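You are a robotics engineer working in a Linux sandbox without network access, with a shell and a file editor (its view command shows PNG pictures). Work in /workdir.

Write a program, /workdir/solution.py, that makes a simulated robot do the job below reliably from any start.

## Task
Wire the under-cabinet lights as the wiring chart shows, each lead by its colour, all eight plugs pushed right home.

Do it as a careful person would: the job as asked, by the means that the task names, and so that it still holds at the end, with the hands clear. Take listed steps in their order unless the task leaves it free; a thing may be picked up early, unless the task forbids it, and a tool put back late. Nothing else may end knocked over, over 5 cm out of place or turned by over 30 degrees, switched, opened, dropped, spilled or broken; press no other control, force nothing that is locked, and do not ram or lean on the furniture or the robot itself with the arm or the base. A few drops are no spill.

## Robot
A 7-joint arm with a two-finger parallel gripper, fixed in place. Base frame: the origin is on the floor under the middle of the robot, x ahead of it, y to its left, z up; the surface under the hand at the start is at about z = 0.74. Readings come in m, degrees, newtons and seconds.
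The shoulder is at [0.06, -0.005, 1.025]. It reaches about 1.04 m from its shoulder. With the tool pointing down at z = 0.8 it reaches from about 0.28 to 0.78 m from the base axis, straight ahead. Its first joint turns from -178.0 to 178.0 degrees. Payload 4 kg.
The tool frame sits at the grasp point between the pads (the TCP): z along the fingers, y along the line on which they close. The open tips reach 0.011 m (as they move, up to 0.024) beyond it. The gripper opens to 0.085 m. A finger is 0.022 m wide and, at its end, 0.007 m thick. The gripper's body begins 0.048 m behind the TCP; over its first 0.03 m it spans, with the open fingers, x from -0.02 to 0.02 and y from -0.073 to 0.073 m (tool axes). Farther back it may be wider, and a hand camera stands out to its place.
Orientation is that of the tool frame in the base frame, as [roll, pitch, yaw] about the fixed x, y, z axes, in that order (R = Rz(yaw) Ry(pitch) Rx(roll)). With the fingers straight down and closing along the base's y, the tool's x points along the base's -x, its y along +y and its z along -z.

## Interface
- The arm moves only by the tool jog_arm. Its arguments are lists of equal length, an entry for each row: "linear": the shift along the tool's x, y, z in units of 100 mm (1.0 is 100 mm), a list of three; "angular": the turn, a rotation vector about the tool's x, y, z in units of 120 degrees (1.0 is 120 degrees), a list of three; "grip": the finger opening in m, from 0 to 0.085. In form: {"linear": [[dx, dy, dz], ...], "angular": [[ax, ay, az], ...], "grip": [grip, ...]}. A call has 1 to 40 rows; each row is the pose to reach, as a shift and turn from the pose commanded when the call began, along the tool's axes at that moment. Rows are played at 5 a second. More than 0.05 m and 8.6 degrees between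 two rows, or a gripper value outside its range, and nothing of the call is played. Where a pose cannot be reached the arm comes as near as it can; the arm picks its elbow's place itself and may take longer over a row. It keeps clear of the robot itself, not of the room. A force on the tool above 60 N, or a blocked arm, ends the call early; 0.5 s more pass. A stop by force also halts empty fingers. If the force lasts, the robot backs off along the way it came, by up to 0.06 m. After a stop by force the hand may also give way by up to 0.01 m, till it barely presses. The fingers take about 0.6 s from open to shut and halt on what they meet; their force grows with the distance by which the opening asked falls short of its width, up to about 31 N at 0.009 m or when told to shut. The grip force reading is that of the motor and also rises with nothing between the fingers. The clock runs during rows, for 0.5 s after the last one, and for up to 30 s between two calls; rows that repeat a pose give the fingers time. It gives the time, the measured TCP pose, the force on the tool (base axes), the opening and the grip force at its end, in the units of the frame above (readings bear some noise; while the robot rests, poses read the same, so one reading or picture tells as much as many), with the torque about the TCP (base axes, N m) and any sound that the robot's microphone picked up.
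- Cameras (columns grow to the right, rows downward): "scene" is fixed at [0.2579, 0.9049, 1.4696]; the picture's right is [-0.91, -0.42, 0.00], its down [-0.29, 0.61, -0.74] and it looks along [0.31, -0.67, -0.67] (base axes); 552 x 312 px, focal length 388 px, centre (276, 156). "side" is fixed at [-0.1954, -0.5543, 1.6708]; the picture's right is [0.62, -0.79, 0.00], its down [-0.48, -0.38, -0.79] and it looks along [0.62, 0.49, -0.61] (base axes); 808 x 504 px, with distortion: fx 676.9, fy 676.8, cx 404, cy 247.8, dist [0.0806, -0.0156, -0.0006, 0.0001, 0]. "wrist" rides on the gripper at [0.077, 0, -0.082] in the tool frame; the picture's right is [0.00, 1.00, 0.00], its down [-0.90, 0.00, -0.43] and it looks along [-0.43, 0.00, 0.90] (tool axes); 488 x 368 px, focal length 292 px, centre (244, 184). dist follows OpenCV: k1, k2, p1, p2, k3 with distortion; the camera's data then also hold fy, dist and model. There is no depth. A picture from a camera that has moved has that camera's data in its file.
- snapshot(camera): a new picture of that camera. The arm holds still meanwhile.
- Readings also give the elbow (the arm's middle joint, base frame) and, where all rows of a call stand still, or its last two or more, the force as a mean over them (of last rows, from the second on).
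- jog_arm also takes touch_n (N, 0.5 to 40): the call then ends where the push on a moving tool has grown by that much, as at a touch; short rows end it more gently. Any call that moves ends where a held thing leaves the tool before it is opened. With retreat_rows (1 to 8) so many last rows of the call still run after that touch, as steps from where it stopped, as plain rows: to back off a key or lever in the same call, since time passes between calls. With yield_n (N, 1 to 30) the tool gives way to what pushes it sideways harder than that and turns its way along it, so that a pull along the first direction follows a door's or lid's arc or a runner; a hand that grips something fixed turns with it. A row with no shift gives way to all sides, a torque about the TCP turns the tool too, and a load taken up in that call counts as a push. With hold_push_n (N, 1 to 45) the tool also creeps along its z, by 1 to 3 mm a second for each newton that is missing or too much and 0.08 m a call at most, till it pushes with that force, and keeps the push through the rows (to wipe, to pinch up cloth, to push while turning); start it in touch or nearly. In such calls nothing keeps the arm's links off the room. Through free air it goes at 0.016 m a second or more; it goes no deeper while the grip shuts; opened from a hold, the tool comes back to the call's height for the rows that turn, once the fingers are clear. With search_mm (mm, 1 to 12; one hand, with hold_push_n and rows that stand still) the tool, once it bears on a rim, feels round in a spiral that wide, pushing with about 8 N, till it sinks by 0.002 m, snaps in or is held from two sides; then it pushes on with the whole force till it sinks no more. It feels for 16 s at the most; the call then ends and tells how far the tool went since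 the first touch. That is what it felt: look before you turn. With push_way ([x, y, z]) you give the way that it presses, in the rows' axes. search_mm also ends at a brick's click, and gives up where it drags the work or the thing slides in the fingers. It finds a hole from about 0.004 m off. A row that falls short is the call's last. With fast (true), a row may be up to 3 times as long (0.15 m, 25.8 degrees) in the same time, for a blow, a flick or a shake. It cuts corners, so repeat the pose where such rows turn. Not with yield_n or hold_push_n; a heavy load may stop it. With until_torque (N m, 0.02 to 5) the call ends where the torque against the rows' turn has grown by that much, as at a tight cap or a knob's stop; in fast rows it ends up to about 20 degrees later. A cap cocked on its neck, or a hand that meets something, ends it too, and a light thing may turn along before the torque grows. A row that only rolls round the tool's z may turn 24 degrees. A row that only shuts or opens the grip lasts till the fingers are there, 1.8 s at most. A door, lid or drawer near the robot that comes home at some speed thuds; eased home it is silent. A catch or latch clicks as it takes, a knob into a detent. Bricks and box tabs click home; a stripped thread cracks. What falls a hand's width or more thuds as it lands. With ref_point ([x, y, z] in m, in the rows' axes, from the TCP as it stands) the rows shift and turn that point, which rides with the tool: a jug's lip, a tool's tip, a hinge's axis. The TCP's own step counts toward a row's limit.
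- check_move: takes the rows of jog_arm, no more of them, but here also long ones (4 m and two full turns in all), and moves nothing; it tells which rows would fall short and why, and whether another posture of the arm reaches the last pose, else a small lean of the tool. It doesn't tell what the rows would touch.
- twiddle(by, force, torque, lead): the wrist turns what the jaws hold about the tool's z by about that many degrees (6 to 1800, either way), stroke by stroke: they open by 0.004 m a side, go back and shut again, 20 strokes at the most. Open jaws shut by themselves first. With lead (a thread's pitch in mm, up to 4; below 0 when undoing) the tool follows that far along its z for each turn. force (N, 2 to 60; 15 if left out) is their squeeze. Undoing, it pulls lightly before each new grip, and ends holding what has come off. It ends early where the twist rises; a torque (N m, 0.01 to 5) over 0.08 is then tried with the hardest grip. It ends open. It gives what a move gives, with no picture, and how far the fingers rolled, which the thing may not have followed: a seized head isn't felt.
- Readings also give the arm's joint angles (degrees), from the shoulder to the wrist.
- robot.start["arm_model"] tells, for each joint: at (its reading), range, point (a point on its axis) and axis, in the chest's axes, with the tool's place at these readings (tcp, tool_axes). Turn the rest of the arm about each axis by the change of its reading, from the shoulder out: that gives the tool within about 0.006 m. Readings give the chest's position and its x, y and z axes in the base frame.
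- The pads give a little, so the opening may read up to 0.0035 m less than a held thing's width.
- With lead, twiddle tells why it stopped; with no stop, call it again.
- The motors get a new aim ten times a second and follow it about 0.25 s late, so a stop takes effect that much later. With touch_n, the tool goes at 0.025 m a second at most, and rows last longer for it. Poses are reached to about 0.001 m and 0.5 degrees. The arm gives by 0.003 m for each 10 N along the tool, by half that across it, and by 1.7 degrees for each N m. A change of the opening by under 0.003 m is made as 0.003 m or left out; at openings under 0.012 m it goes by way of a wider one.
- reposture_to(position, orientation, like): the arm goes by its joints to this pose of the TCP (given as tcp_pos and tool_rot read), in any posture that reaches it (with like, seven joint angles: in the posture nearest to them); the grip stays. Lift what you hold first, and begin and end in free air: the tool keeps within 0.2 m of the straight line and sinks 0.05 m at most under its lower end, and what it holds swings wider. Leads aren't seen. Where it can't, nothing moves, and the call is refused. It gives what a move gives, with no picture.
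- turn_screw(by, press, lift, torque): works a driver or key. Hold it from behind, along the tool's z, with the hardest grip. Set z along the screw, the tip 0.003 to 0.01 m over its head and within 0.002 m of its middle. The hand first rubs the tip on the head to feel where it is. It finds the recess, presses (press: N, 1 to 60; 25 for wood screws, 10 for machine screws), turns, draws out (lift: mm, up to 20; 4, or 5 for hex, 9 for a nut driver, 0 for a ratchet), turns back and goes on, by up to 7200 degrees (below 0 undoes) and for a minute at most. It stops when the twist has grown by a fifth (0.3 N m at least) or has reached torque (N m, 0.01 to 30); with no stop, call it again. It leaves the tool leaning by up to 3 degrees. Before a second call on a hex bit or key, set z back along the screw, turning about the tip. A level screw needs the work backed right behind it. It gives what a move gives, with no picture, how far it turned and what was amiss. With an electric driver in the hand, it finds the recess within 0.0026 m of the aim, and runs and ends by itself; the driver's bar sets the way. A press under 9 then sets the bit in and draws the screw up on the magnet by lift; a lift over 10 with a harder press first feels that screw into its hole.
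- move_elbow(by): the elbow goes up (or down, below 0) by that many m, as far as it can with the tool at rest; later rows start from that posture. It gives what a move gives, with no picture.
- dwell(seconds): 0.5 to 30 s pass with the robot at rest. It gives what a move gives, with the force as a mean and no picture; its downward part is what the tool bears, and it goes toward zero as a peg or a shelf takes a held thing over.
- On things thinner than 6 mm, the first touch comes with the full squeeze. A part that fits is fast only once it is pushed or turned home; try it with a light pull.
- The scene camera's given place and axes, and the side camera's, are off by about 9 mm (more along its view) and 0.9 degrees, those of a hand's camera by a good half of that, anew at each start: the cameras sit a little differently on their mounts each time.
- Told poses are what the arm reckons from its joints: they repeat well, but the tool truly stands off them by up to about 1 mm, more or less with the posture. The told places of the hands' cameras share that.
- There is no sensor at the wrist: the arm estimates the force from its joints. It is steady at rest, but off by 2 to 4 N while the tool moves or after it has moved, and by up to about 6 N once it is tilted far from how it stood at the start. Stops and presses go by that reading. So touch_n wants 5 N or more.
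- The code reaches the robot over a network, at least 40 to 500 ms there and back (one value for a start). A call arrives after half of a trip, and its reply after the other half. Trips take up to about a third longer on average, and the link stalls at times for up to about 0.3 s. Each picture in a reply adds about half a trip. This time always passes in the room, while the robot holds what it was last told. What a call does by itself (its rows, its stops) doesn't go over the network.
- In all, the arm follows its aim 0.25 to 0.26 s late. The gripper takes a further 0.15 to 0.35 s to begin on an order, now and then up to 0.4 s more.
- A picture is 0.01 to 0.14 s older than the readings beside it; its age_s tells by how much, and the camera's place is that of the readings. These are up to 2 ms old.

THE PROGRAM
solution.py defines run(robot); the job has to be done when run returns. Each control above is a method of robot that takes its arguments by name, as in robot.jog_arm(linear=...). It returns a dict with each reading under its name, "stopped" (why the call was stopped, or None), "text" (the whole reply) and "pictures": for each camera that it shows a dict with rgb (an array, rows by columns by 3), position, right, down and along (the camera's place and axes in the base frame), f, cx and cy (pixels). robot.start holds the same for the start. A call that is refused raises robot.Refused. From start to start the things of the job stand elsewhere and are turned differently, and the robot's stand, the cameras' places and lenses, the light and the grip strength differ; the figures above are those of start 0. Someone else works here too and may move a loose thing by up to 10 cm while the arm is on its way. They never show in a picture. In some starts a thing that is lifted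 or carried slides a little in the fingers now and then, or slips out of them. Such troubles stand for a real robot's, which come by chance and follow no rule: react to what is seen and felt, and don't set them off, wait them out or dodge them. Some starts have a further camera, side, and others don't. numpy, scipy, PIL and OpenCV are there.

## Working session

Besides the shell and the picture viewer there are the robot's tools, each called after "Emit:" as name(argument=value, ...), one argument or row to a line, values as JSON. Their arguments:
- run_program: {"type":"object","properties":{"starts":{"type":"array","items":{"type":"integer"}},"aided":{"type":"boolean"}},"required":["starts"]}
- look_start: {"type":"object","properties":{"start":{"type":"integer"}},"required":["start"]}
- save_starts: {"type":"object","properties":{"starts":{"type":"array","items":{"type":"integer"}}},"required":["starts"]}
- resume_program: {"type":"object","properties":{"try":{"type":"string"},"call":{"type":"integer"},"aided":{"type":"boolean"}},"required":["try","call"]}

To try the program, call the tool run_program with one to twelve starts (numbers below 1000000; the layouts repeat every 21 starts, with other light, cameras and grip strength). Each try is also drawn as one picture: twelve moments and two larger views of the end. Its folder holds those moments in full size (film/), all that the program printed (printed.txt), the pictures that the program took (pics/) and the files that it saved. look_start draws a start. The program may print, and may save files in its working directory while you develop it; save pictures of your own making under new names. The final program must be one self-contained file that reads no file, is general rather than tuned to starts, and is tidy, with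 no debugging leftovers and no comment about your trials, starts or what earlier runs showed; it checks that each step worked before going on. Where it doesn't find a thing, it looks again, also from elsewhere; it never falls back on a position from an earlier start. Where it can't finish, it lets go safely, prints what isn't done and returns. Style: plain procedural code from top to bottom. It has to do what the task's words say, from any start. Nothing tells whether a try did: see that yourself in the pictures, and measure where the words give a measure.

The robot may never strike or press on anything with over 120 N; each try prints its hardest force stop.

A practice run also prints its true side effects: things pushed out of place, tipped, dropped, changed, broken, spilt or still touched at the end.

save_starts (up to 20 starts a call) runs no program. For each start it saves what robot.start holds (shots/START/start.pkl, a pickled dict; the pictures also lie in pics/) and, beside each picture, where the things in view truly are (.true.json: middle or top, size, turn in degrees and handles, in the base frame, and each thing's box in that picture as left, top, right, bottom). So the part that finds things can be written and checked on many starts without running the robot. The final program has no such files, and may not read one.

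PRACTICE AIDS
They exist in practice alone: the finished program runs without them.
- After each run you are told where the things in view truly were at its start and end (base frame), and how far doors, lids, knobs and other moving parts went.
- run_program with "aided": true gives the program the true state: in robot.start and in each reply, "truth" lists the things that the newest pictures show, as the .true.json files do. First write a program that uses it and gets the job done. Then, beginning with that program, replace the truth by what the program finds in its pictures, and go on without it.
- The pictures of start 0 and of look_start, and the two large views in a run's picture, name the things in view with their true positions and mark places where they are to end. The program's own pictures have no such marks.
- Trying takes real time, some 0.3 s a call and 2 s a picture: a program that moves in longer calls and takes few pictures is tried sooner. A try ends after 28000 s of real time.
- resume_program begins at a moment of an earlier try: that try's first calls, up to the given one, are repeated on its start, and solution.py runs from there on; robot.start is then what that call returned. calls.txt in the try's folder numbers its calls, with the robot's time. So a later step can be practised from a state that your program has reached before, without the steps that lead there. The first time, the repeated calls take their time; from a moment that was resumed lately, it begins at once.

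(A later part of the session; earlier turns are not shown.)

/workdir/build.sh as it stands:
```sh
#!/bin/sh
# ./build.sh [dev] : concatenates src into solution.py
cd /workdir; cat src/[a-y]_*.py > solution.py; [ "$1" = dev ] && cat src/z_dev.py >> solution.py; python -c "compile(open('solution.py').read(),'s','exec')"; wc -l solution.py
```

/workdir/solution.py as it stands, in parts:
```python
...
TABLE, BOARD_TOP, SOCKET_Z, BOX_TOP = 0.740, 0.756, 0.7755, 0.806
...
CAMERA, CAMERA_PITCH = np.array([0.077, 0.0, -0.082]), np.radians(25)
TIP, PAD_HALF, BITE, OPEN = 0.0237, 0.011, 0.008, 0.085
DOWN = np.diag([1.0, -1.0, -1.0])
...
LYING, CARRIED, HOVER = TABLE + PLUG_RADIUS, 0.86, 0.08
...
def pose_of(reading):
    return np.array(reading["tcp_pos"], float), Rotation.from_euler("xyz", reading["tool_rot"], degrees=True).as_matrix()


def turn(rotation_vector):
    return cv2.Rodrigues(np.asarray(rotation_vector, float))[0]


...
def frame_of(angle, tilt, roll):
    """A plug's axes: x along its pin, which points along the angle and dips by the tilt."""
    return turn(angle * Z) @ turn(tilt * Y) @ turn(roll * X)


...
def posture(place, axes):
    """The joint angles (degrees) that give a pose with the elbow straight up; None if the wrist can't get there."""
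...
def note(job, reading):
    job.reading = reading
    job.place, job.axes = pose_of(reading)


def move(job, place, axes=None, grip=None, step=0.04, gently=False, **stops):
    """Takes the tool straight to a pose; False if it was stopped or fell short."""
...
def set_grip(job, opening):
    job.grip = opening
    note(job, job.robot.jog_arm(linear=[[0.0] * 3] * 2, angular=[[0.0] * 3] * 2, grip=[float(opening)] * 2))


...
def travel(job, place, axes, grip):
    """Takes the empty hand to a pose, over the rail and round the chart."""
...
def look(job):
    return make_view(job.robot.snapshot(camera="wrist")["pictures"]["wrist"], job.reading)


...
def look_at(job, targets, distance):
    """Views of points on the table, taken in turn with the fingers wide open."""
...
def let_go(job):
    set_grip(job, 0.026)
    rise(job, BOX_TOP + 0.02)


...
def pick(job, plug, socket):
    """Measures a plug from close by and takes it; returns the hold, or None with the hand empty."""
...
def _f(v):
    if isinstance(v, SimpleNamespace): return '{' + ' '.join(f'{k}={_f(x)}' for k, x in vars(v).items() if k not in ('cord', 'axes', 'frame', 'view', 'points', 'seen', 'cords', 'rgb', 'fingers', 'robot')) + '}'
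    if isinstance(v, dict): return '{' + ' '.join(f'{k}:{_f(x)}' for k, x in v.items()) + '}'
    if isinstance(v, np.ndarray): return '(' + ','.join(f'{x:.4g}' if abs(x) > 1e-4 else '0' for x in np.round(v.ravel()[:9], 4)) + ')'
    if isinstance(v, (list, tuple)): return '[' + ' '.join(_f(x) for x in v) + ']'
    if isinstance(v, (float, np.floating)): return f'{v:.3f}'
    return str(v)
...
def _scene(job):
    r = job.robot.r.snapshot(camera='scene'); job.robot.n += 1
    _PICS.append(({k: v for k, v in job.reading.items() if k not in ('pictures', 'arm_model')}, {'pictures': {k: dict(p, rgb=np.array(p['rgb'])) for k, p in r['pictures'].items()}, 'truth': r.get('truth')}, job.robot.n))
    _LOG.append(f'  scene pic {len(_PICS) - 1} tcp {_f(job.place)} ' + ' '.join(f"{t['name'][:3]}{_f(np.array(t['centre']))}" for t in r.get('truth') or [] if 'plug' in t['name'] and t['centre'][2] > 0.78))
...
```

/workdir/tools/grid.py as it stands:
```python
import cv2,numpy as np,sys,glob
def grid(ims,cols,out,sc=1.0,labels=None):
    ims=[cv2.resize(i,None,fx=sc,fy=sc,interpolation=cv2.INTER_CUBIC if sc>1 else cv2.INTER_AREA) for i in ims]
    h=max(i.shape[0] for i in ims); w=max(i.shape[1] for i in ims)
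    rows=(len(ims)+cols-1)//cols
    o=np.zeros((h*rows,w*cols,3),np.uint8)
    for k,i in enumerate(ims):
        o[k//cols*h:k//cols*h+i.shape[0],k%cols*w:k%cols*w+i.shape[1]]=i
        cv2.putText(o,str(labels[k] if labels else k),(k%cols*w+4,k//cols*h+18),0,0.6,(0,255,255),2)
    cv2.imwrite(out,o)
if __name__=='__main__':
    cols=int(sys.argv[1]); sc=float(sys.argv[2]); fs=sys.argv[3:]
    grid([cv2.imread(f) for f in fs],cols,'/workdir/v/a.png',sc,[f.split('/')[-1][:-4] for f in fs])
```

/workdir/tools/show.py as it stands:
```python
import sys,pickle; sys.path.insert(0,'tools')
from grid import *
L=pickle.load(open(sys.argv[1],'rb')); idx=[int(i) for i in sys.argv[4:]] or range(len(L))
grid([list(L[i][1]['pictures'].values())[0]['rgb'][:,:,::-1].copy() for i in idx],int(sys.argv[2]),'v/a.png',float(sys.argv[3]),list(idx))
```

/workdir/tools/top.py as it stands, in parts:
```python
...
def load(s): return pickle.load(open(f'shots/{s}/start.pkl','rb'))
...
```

View /workdir/v/a.png

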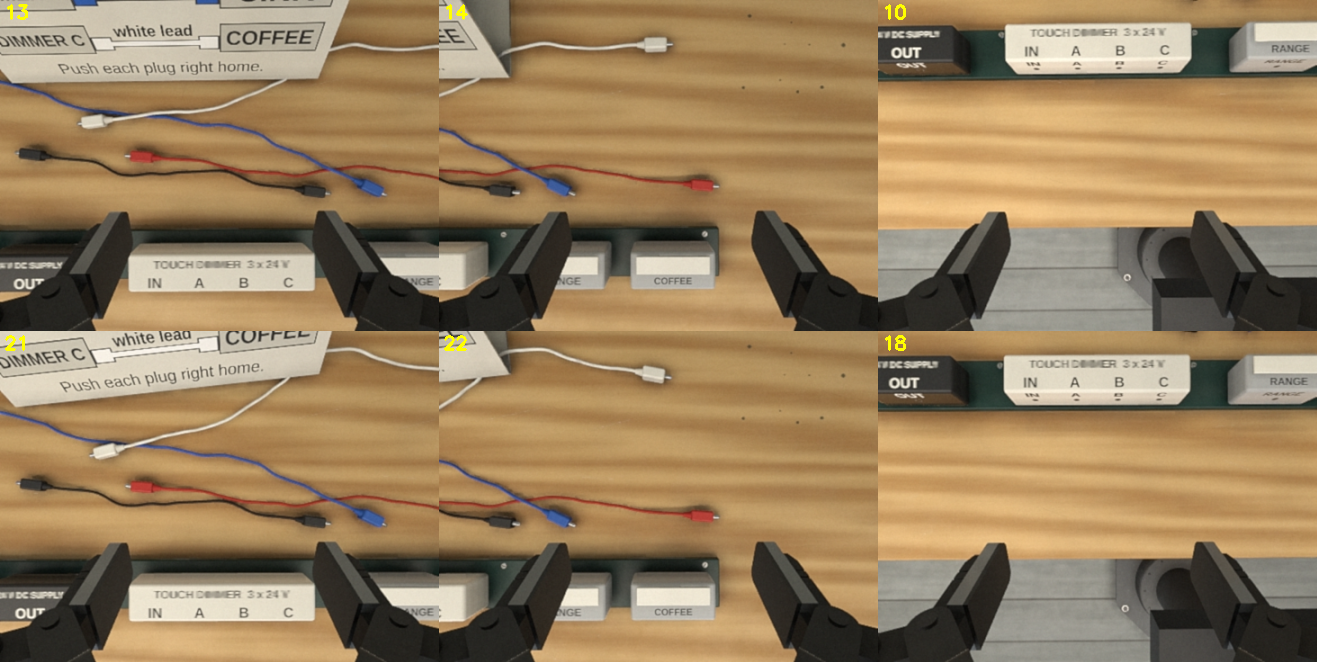

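```bash
cd /workdir; ./build.sh dev; cat >> solution.py <<'E'

def _run(robot):
    place, axes = pose_of(robot.start)
    job = SimpleNamespace(**_pk.load(open('/workdir/runs/012_start7/job.pkl', 'rb'))) if False else SimpleNamespace(chart=None, home=[], failures=[], spot=None)
    job.robot, job.reading, job.place, job.axes, job.grip = robot, robot.start, place, axes, OPEN
    _J[0] = job
    corner = np.array([0.745, 0.175, 0.745])
    for ang, pit, d in ((0.0, 35, 0.16), (1.0, 30, 0.16), (1.57, 35, 0.17), (0.0, 5, 0.16)):
        axes = turn(ang * Z) @ turn(-np.radians(pit + 25) * Y) @ DOWN
        along = axes @ np.array([-np.sin(CAMERA_PITCH), 0, np.cos(CAMERA_PITCH)])
        place = corner + 0.012 * Z - d * along - axes @ CAMERA
        move(job, np.r_[np.minimum(job.place[:1], 0.66), job.place[1], 0.92]); move(job, place + 0.06 * Z - 0.03 * X, axes); move(job, place + 0.01 * Z, axes, touch_n=8); look(job)
E
```

```text
971 solution.py
```

Emit:
resume_program(
  try="012_start7",
  call=30,
  aided=true,
)

```text
start 7: the program ran to its end; ended at 91 s after 16 calls; force stops 0; side effects: none; picture: runs/013_start7/film.png
truly, at the start (base frame, m): black lead middle [0.609, 0.365, 0.743]; black plug middle [0.635, 0.556, 0.747], turned -103.0 degrees; black plug middle [0.583, 0.174, 0.747], turned -128.0 degrees; red lead middle [0.61, 0.155, 0.743]; red plug middle [0.631, 0.407, 0.747], turned -145.0 degrees; red plug middle [0.589, -0.097, 0.747], turned 140.0 degrees; blue lead middle [0.679, 0.373, 0.743]; blue plug middle [0.75, 0.657, 0.747], turned 98.0 degrees; blue plug middle [0.587, 0.097, 0.748], turned -116.0 degrees; white lead middle [0.736, 0.219, 0.745]; white plug middle [0.679, 0.472, 0.748], turned -82.0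 degrees; white plug middle [0.781, -0.035, 0.747], turned 162.0 degrees
truly, at the end (base frame, m): black lead middle [0.609, 0.365, 0.743]; black plug middle [0.635, 0.556, 0.747], turned -103.0 degrees; black plug middle [0.583, 0.174, 0.747], turned -128.0 degrees; red lead middle [0.61, 0.155, 0.743]; red plug middle [0.631, 0.407, 0.747], turned -145.0 degrees; red plug middle [0.589, -0.097, 0.747], turned 140.0 degrees; blue lead middle [0.679, 0.373, 0.743]; blue plug middle [0.75, 0.657, 0.747], turned 98.0 degrees; blue plug middle [0.587, 0.097, 0.748], turned -116.0 degrees; white lead middle [0.736, 0.219, 0.745]; white plug middle [0.679, 0.472, 0.748], turned -82.0 degrees; white plug middle [0.781, -0.035, 0.747], turned 162.0 degrees; wiring chart middle [0.832, 0.377, 0.873], turned -89.0 degrees
[] real 73s
```

```bash
cd /workdir; python3 tools/show.py runs/013_start7/log.pkl 2 1.45; python3 - <<'E'
import pickle
L=pickle.load(open('runs/013_start7/log.pkl','rb'))
print([t for t in L[-1][1]['truth'] if 'chart' in t['name'] or 'white lead' in t['name']])
print({t['name'] for l in L for t in l[1]['truth']})
E
```

```text
[{'name': 'white lead', 'centre': [0.736, 0.219, 0.745], 'corners': [[0.78, -0.012, 0.748], [0.682, 0.449, 0.748], [0.682, 0.449, 0.748], [0.78, -0.012, 0.748]], 'top_z': 0.751}, {'name': 'wiring chart', 'centre': [0.832, 0.377, 0.873], 'size': [0.42, 0.193, 0.265], 'yaw': -89.0, 'tilt': 0, 'foot_top_z': [0.74, 1.005]}]
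{'red lead', 'blue lead', 'black lead', 'red plug', 'white lead', 'blue plug', 'wiring chart', 'white plug', 'black plug'}
```

View /workdir/v/a.png

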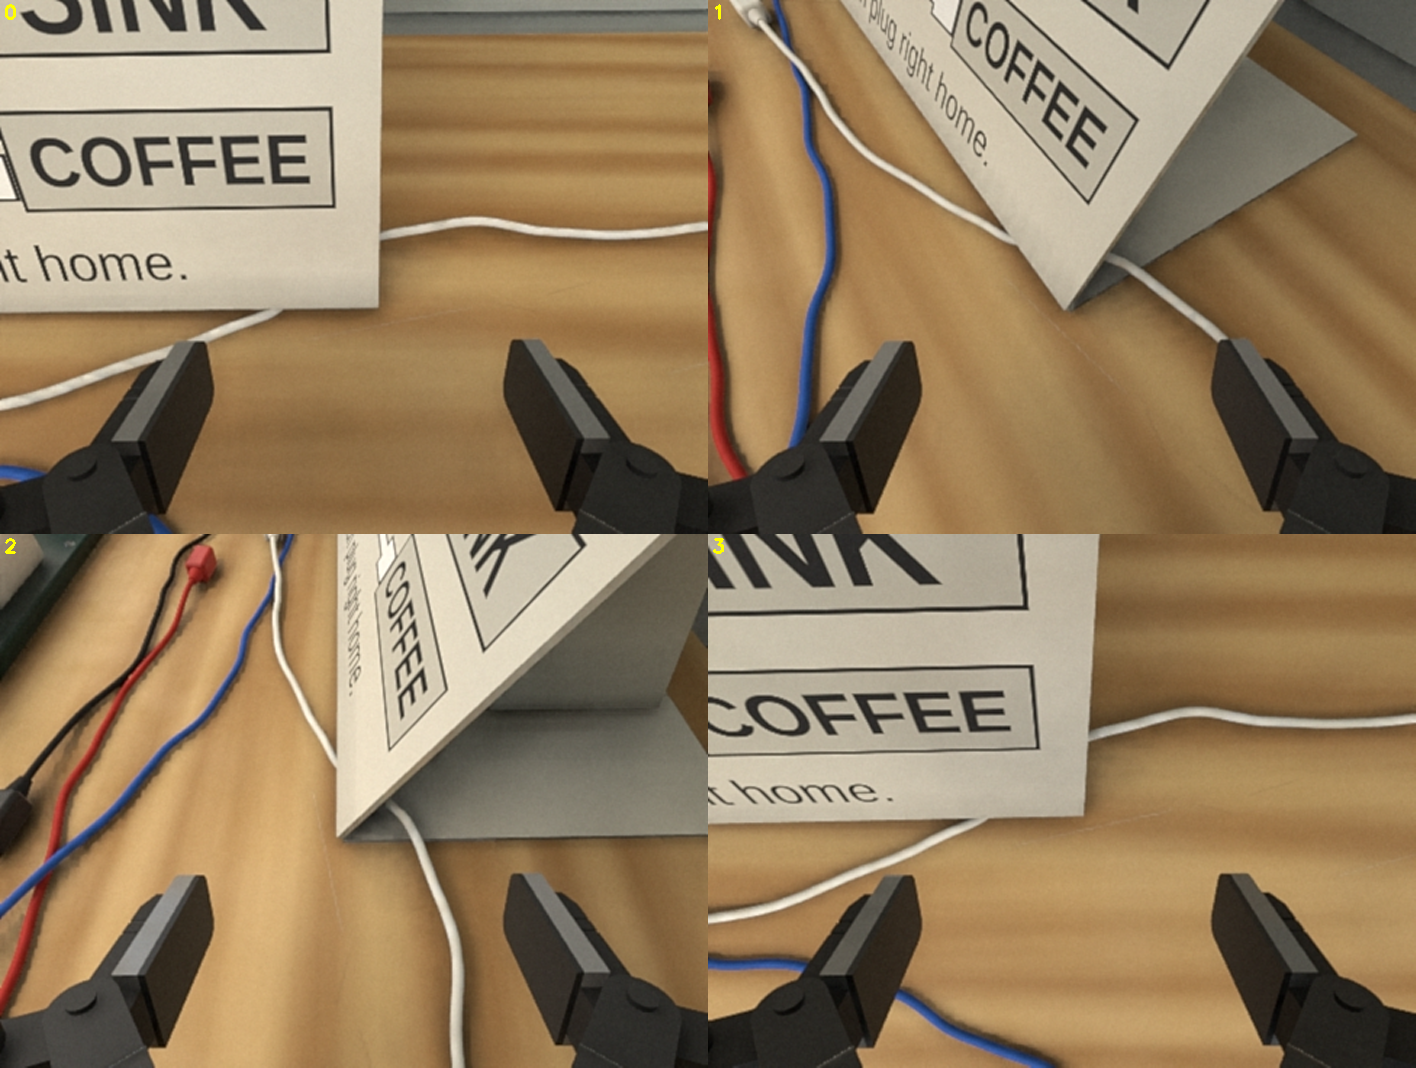

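```bash
cd /workdir
cat > exp/head7.py <<'E'

def _job(robot):
    place, axes = pose_of(robot.start)
    job = SimpleNamespace(**_pk.load(open('/workdir/runs/012_start7/job.pkl', 'rb')))
    job.robot, job.reading, job.place, job.axes, job.grip = robot, robot.start, place, axes, OPEN
    job.chart = SimpleNamespace(foot=np.array([0.7375, 0.3741, 0.74]), half=0.212, axes=turn(0.015 * Z)); _J[0] = job
    return job
E
./build.sh dev; cat exp/head7.py >> solution.py; cat >> solution.py <<'E'
def _run(robot):
    job = _job(robot)
    plug = SimpleNamespace(colour='white', place=np.array([0.781, -0.035, LYING]), angle=4.75, tilt=0.0)
    hold = pick(job, plug, 'COFFEE'); _scene(job)
    move(job, job.place + 0.004 * Z); move(job, job.place + (-0.045, 0.015, 0), step=0.01); _scene(job)
    for k in range(4):
        move(job, job.place - 0.03 * Y, step=0.001); _scene(job)
    let_go(job); look_at(job, [np.array([0.7, 0.12, TABLE])], 0.36)
E
```

```text
971 solution.py
```

Emit:
resume_program(
  try="012_start7",
  call=30,
  aided=true,
)

```text
start 7: the program ran to its end; ended at 109 s after 25 calls; force stops 0; side effects: none; picture: runs/014_start7/film.png
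truly, at the start (base frame, m): black lead middle [0.609, 0.365, 0.743]; black plug middle [0.635, 0.556, 0.747], turned -103.0 degrees; black plug middle [0.583, 0.174, 0.747], turned -128.0 degrees; red lead middle [0.61, 0.155, 0.743]; red plug middle [0.631, 0.407, 0.747], turned -145.0 degrees; red plug middle [0.589, -0.097, 0.747], turned 140.0 degrees; blue lead middle [0.679, 0.373, 0.743]; blue plug middle [0.75, 0.657, 0.747], turned 98.0 degrees; blue plug middle [0.587, 0.097, 0.748], turned -116.0 degrees; white lead middle [0.736, 0.219, 0.745]; white plug middle [0.679, 0.472, 0.748], turned -82.0 degrees; white plug middle [0.781, -0.035, 0.747], turned 162.0 degrees
truly, at the end (base frame, m): black lead middle [0.609, 0.365, 0.743]; black plug middle [0.635, 0.556, 0.747], turned -103.0 degrees; black plug middle [0.583, 0.174, 0.747], turned -128.0 degrees; red lead middle [0.61, 0.155, 0.743]; red plug middle [0.631, 0.407, 0.747], turned -145.0 degrees; red plug middle [0.589, -0.097, 0.747], turned 140.0 degrees; blue lead middle [0.679, 0.373, 0.743]; blue plug middle [0.75, 0.657, 0.747], turned 78.0 degrees; blue plug middle [0.587, 0.097, 0.748], turned -116.0 degrees; white lead middle [0.717, 0.119, 0.744]; white plug middle [0.672, 0.376, 0.747], turned 48.0 degrees; white plug middle [0.737, -0.139, 0.747], turned 177.0 degrees; wiring chart middle [0.811, 0.213, 0.873], turned -82.0 degrees
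[] real 145s
```

```bash
cd /workdir; grep "^  #.* J(\|scene" runs/014_start7/log.txt | sed -e 's/ o[0-9.]*//; s/stops so far: [0-9]*//' | cut -c1-150 | tail -20; python3 - <<'E'
import pickle,sys; sys.path.insert(0,'tools')
from grid import *
L=pickle.load(open('runs/014_start7/log.pkl','rb'))
ims=[]
for t,r,k in L[3:]:
    im=list(r['pictures'].values())[0]['rgb'][:,:,::-1].copy()
    ims.append(cv2.resize(im[20:220,130:450] if 'scene' in r['pictures'] else im,(480,300)))
    print([(x['centre'],x['yaw']) for x in r['truth'] if 'chart' in x['name']])
grid(ims,3,'v/a.png',1)
E
```

```text
  #3 t66/6 (0.7787,-0.0291,0.8465) F(0.2,-0.5,-1.4) J(8,66,28,36,-18,76,-82) 
  #5 t68/9 (0.7787,-0.0292,0.7937) F(0.6,-1.1,-0.8) J(8,68,27,39,-18,70,-82) 
  #6 t70/10 (0.7784,-0.0282,0.7669) F(1,-0.4,-1.5) J(9,70,27,40,-19,68,-82) 
  #7 t72/13 (0.778,-0.0282,0.7675) F(0.6,0.2,0) J(9,70,27,40,-19,68,-82) 
  scene pic 3 tcp (0.778,-0.0282,0.7675) 
  #10 t73/17 (0.7769,-0.0275,0.7698) F(0.3,-0.5,-0.8) J(9,70,27,41,-19,68,-82) 
  #11 t75/22 (0.7329,-0.0125,0.7712) F(1.1,-0.7,0.2) J(13,63,26,58,-18,58,-81) 
  scene pic 4 tcp (0.7329,-0.0125,0.7712) 
  #13 t82/41 (0.7328,-0.0427,0.7709) F(0.1,1.4,-0.5) J(10,63,26,58,-18,58,-78) 
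  scene pic 5 tcp (0.7328,-0.0427,0.7709) 
  #15 t88/69 (0.7332,-0.0724,0.7709) F(0,1.5,-1.3) J(7,63,26,57,-18,58,-76) 
  scene pic 6 tcp (0.7332,-0.0724,0.7709) 
  #17 t95/102 (0.7328,-0.1029,0.7703) F(0.9,0.3,-0.2) J(4,63,25,57,-18,58,-73) 
  scene pic 7 tcp (0.7328,-0.1029,0.7703) 
  #19 t102/136 (0.7327,-0.1331,0.771) F(0.5,0.7,-1.3) J(2,64,25,56,-18,58,-71) 
  scene pic 8 tcp (0.7327,-0.1331,0.771) 
  #21 t103/139 (0.7327,-0.133,0.7709) F(-0.2,-0.4,-0.8) J(2,64,25,56,-18,58,-71) 
  #22 t104/140 (0.7322,-0.1324,0.8495) F(0.7,-1,-0.2) J(2,58,26,52,-17,67,-72) 
  #23 t106/141 (0.6878,-0.1325,0.9397) F(0,-0.2,-0.7) J(4,47,29,59,-16,71,-69) 
  #24 t109/144 (0.6642,0.1197,0.9933) F(0.8,-1.7,-1.2) J(15,28,2,85,7,43,-18) 
[([0.832, 0.377, 0.873], -89.0)]
[([0.832, 0.377, 0.873], -89.0)]
[([0.831, 0.372, 0.873], -89.0)]
[([0.823, 0.32, 0.873], -85.0)]
[([0.816, 0.268, 0.873], -83.0)]
[([0.811, 0.213, 0.873], -82.0)]
[([0.811, 0.213, 0.873], -82.0)]
```

View /workdir/v/a.png

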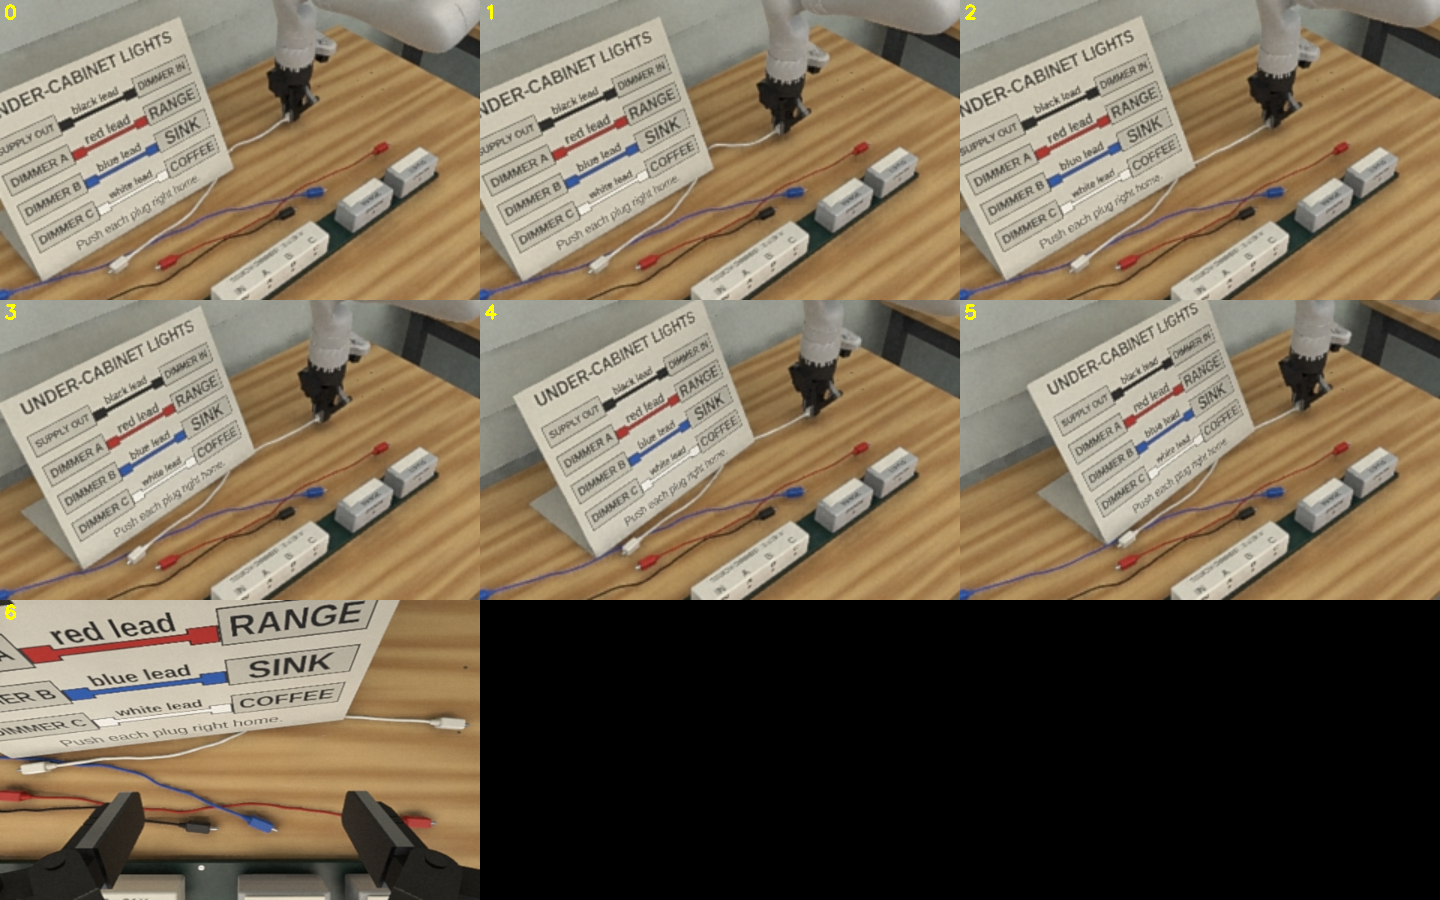

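```bash
cd /workdir; sed -n '1,3p;28,45p' runs/014_start7/calls.txt; cat >> exp/head7.py <<'E'
def _ch(job, tag):
    _scene(job); tr = _PICS[-1][1]['truth']
    print(tag, _f(job.place), _f(np.array(job.reading['force'])), [(x['centre'][:2], x['yaw']) for x in tr if 'chart' in x['name']], [x['centre'] for x in tr if 'white plug' in x['name']])
def _rows(job, shifts, **k):
    note(job, job.robot.jog_arm(linear=[(job.axes.T @ np.array(s) / 0.1).tolist() for s in shifts], angular=[[0.0] * 3] * len(shifts), grip=[job.grip] * len(shifts), **k))
E
./build.sh dev; cat exp/head7.py >> solution.py; cat >> solution.py <<'E'
def _run(robot):
    job = _job(robot)
    plug = SimpleNamespace(colour='white', place=np.array([0.679, 0.472, LYING]), angle=1.7, tilt=0.0)
    hold = pick(job, plug, 'C'); _ch(job, 'picked')
    move(job, job.place + 0.008 * Z)
    for k in range(3):
        move(job, job.place + 0.025 * Y, step=0.005); _ch(job, 'pull')
    let_go(job); look_at(job, [np.array([0.7, 0.25, TABLE])], 0.36)
E
```

```text
1 6.4 s reposture_to
2 6.5 s snapshot
3 11.4 s reposture_to
28 58.0 s reposture_to
29 58.0 s snapshot
30 61.6 s reposture_to
31 64.6 s jog_arm
32 64.7 s snapshot
33 66.3 s jog_arm
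34 66.3 s snapshot
35 68.5 s jog_arm
36 70.2 s jog_arm
37 71.6 s jog_arm
38 71.7 s snapshot
39 71.7 s snapshot
40 73.3 s jog_arm
41 74.8 s jog_arm
42 74.9 s snapshot
43 81.5 s jog_arm
44 81.5 s snapshot
45 88.1 s jog_arm
971 solution.py
```

Emit:
resume_program(
  try="012_start7",
  call=30,
  aided=true,
)

```text
start 7: the program ran to its end; ended at 89 s after 22 calls; force stops 0; side effects: none; picture: runs/015_start7/film.png
truly, at the start (base frame, m): black lead middle [0.609, 0.365, 0.743]; black plug middle [0.635, 0.556, 0.747], turned -103.0 degrees; black plug middle [0.583, 0.174, 0.747], turned -128.0 degrees; red lead middle [0.61, 0.155, 0.743]; red plug middle [0.631, 0.407, 0.747], turned -145.0 degrees; red plug middle [0.589, -0.097, 0.747], turned 140.0 degrees; blue lead middle [0.679, 0.373, 0.743]; blue plug middle [0.75, 0.657, 0.747], turned 98.0 degrees; blue plug middle [0.587, 0.097, 0.748], turned -116.0 degrees; white lead middle [0.736, 0.219, 0.745]; white plug middle [0.679, 0.472, 0.748], turned -82.0 degrees; white plug middle [0.781, -0.035, 0.747], turned 162.0 degrees
truly, at the end (base frame, m): black lead middle [0.609, 0.365, 0.743]; black plug middle [0.635, 0.556, 0.747], turned -103.0 degrees; black plug middle [0.583, 0.174, 0.747], turned -128.0 degrees; red lead middle [0.61, 0.155, 0.743]; red plug middle [0.631, 0.407, 0.747], turned -145.0 degrees; red plug middle [0.589, -0.097, 0.747], turned 140.0 degrees; blue lead middle [0.679, 0.373, 0.743]; blue plug middle [0.75, 0.657, 0.747], turned 127.0 degrees; blue plug middle [0.587, 0.097, 0.748], turned -116.0 degrees; white lead middle [0.717, 0.288, 0.746]; white plug middle [0.681, 0.546, 0.748], turned -83.0 degrees; white plug middle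 [0.774, 0.033, 0.747], turned 173.0 degrees; wiring chart middle [0.825, 0.429, 0.873], turned -98.0 degrees
picked (0.6749,0.464,0.7693) (0.5,0,2.1) [([0.832, 0.377], -89.0)] [[0.678, 0.472, 0.749], [0.781, -0.035, 0.747]]
pull (0.6748,0.4893,0.7767) (0.6,-1.4,-0.4) [([0.829, 0.394], -92.0)] [[0.678, 0.497, 0.756], [0.781, -0.016, 0.747]]
pull (0.675,0.5142,0.7758) (-0.3,-2.2,-0.2) [([0.826, 0.411], -95.0)] [[0.678, 0.522, 0.755], [0.778, 0.008, 0.747]]
pull (0.6759,0.5388,0.777) (-0.1,-0.8,-0.6) [([0.825, 0.43], -98.0)] [[0.679, 0.546, 0.756], [0.774, 0.033, 0.747]]
[] real 46s
```

```bash
cd /workdir; ./build.sh dev; cat exp/head7.py >> solution.py; cat >> solution.py <<'E'
def _run(robot):
    job = _job(robot); job.grip = 0.0
    move(job, job.place + (-0.03, 0.05, 0.008), step=0.02); _ch(job, 'slack')
    _rows(job, [(-0.02, -0.145, 0)] * 2, fast=True); _ch(job, 'jerk')
    let_go(job); look_at(job, [np.array([0.7, 0.12, TABLE])], 0.36)
E
```

```text
971 solution.py
```

Emit:
resume_program(
  try="014_start7",
  call=37,
  aided=true,
)

```text
start 7: the program ran to its end; ended at 82 s after 9 calls; force stops 0; side effects: none; picture: runs/016_start7/film.png
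truly, at the start (base frame, m): black lead middle [0.609, 0.365, 0.743]; black plug middle [0.635, 0.556, 0.747], turned -103.0 degrees; black plug middle [0.583, 0.174, 0.747], turned -128.0 degrees; red lead middle [0.61, 0.155, 0.743]; red plug middle [0.631, 0.407, 0.747], turned -145.0 degrees; red plug middle [0.589, -0.097, 0.747], turned 140.0 degrees; blue lead middle [0.679, 0.373, 0.743]; blue plug middle [0.75, 0.657, 0.747], turned 98.0 degrees; blue plug middle [0.587, 0.097, 0.748], turned -116.0 degrees; white lead middle [0.736, 0.219, 0.745]; white plug middle [0.679, 0.472, 0.748], turned -82.0 degrees; white plug middle [0.781, -0.035, 0.747], turned 162.0 degrees
truly, at the end (base frame, m): black lead middle [0.609, 0.365, 0.743]; black plug middle [0.635, 0.556, 0.747], turned -103.0 degrees; black plug middle [0.583, 0.174, 0.747], turned -128.0 degrees; red lead middle [0.61, 0.155, 0.743]; red plug middle [0.631, 0.407, 0.747], turned -132.0 degrees; red plug middle [0.589, -0.097, 0.747], turned 111.0 degrees; blue lead middle [0.683, 0.372, 0.743]; blue plug middle [0.75, 0.656, 0.747], turned 120.0 degrees; blue plug middle [0.587, 0.097, 0.748], turned -116.0 degrees; white lead middle [0.745, 0.091, 0.744]; white plug middle [0.66, 0.327, 0.747], turned -66.0 degrees; white plug middle [0.729, -0.138, 0.747], turned 104.0 degrees; wiring chart middle [0.835, 0.268, 0.873], turned -80.0 degrees
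slack (0.7478,0.0222,0.7752) (0.5,-1.3,-0.1) [([0.832, 0.377], -89.0)] [[0.679, 0.471, 0.748], [0.75, 0.016, 0.756]]
jerk (0.7281,-0.1227,0.7743) (0.8,-1.2,0) [([0.835, 0.268], -80.0)] [[0.66, 0.327, 0.747], [0.73, -0.129, 0.755]]
[] real 34s
```

```bash
cd /workdir
./build.sh dev; cat exp/head7.py >> solution.py; cat >> solution.py <<'E'
def _pose(tip, pitch, roll):
    axes = frame_of(-np.pi / 2, 0.0, np.radians(roll)) @ turn(-np.radians(pitch) * Y) @ DOWN
    return np.array(tip) - (TIP - 0.002) * axes[:, 2], axes
def _run(robot):
    job = _job(robot)
    r = 15 if _pose((0, 0, 0), 0, 15)[1][0, 2] > 0 else -15
    p, a = _pose((0.781, 0.13, 0.747), -10, r)
    travel(job, p + 0.08 * Z, a, 0.03); look(job)
    move(job, p + 0.012 * Z, a); move(job, p - 0.004 * Z, a, step=0.004, touch_n=6); move(job, job.place + 0.001 * Z); set_grip(job, 0.0); print(job.reading['opening']); _ch(job, 'pinched')
    move(job, *_pose((0.745, 0.135, 0.754), -10, r), step=0.01); _ch(job, 'front')
    for k, pitch in enumerate((10, 25, 40, 52)):
        move(job, *_pose((0.745, 0.135 - (0, 0.02, 0.04, 0.06)[k], 0.756), pitch, r * (1 + 0.12 * k)), step=0.004); _ch(job, pitch)
    move(job, *_pose((0.70, 0.05, 0.77), 20, r), step=0.01); _ch(job, 'out')
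    let_go(job); look_at(job, [np.array([0.7, 0.12, TABLE])], 0.36)
E
```

```text
971 solution.py
```

Emit:
resume_program(
  try="012_start7",
  call=30,
  aided=true,
)

```text
start 7: the program ran to its end; ended at 90 s after 24 calls; force stops 0; side effects: none; picture: runs/017_start7/film.png
truly, at the start (base frame, m): black lead middle [0.609, 0.365, 0.743]; black plug middle [0.635, 0.556, 0.747], turned -103.0 degrees; black plug middle [0.583, 0.174, 0.747], turned -128.0 degrees; red lead middle [0.61, 0.155, 0.743]; red plug middle [0.631, 0.407, 0.747], turned -145.0 degrees; red plug middle [0.589, -0.097, 0.747], turned 140.0 degrees; blue lead middle [0.679, 0.373, 0.743]; blue plug middle [0.75, 0.657, 0.747], turned 98.0 degrees; blue plug middle [0.587, 0.097, 0.748], turned -116.0 degrees; white lead middle [0.736, 0.219, 0.745]; white plug middle [0.679, 0.472, 0.748], turned -82.0 degrees; white plug middle [0.781, -0.035, 0.747], turned 162.0 degrees
truly, at the end (base frame, m): black lead middle [0.609, 0.365, 0.743]; black plug middle [0.635, 0.556, 0.747], turned -103.0 degrees; black plug middle [0.583, 0.174, 0.747], turned -128.0 degrees; red lead middle [0.61, 0.155, 0.743]; red plug middle [0.631, 0.407, 0.747], turned -145.0 degrees; red plug middle [0.589, -0.097, 0.747], turned 140.0 degrees; blue lead middle [0.679, 0.373, 0.743]; blue plug middle [0.75, 0.657, 0.747], turned 100.0 degrees; blue plug middle [0.587, 0.097, 0.748], turned -116.0 degrees; white lead middle [0.697, 0.138, 0.744]; white plug middle [0.676, 0.397, 0.747], turned 38.0 degrees; white plug middle [0.715, -0.119, 0.747], turned -167.0 degrees; wiring chart middle [0.801, 0.295, 0.873], turned -90.0 degrees
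0.0032
pinched (0.7752,0.1264,0.7697) (-0.4,-1.2,-0.1) [([0.833, 0.377], -89.0)] [[0.679, 0.47, 0.748], [0.781, -0.034, 0.747]]
front (0.7393,0.1312,0.7747) (0,-1.8,-1.7) [([0.832, 0.377], -89.0)] [[0.679, 0.47, 0.748], [0.776, -0.024, 0.748]]
10 (0.7396,0.1379,0.7782) (0,-1.2,-1.4) [([0.832, 0.377], -89.0)] [[0.679, 0.47, 0.748], [0.775, -0.023, 0.749]]
25 (0.7396,0.1244,0.7745) (0.1,1.2,-1.6) [([0.832, 0.37], -89.0)] [[0.681, 0.464, 0.747], [0.77, -0.041, 0.753]]
40 (0.7397,0.1088,0.7713) (0.3,0.6,-1.3) [([0.832, 0.351], -87.0)] [[0.678, 0.44, 0.747], [0.756, -0.058, 0.751]]
52 (0.7401,0.0925,0.7686) (-0.2,0.8,-2) [([0.829, 0.331], -86.0)] [[0.677, 0.419, 0.747], [0.75, -0.073, 0.752]]
out (0.6943,0.0572,0.7893) (0.8,-0.6,-1.4) [([0.801, 0.295], -90.0)] [[0.676, 0.397, 0.747], [0.719, -0.104, 0.752]]
[] real 77s
```

```bash
cd /workdir; python3 - <<'E'
import pickle,sys; sys.path.insert(0,'tools')
from grid import *
L=pickle.load(open('runs/017_start7/log.pkl','rb'))
ims=[]
for t,r,k in L[1:]:
    im=list(r['pictures'].values())[0]['rgb'][:,:,::-1].copy()
    ims.append(cv2.resize(im[30:160,220:400] if 'scene' in r['pictures'] else im,(400,290),interpolation=cv2.INTER_CUBIC))
grid(ims,4,'v/a.png',1)
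E
```

```text
(no output)
```

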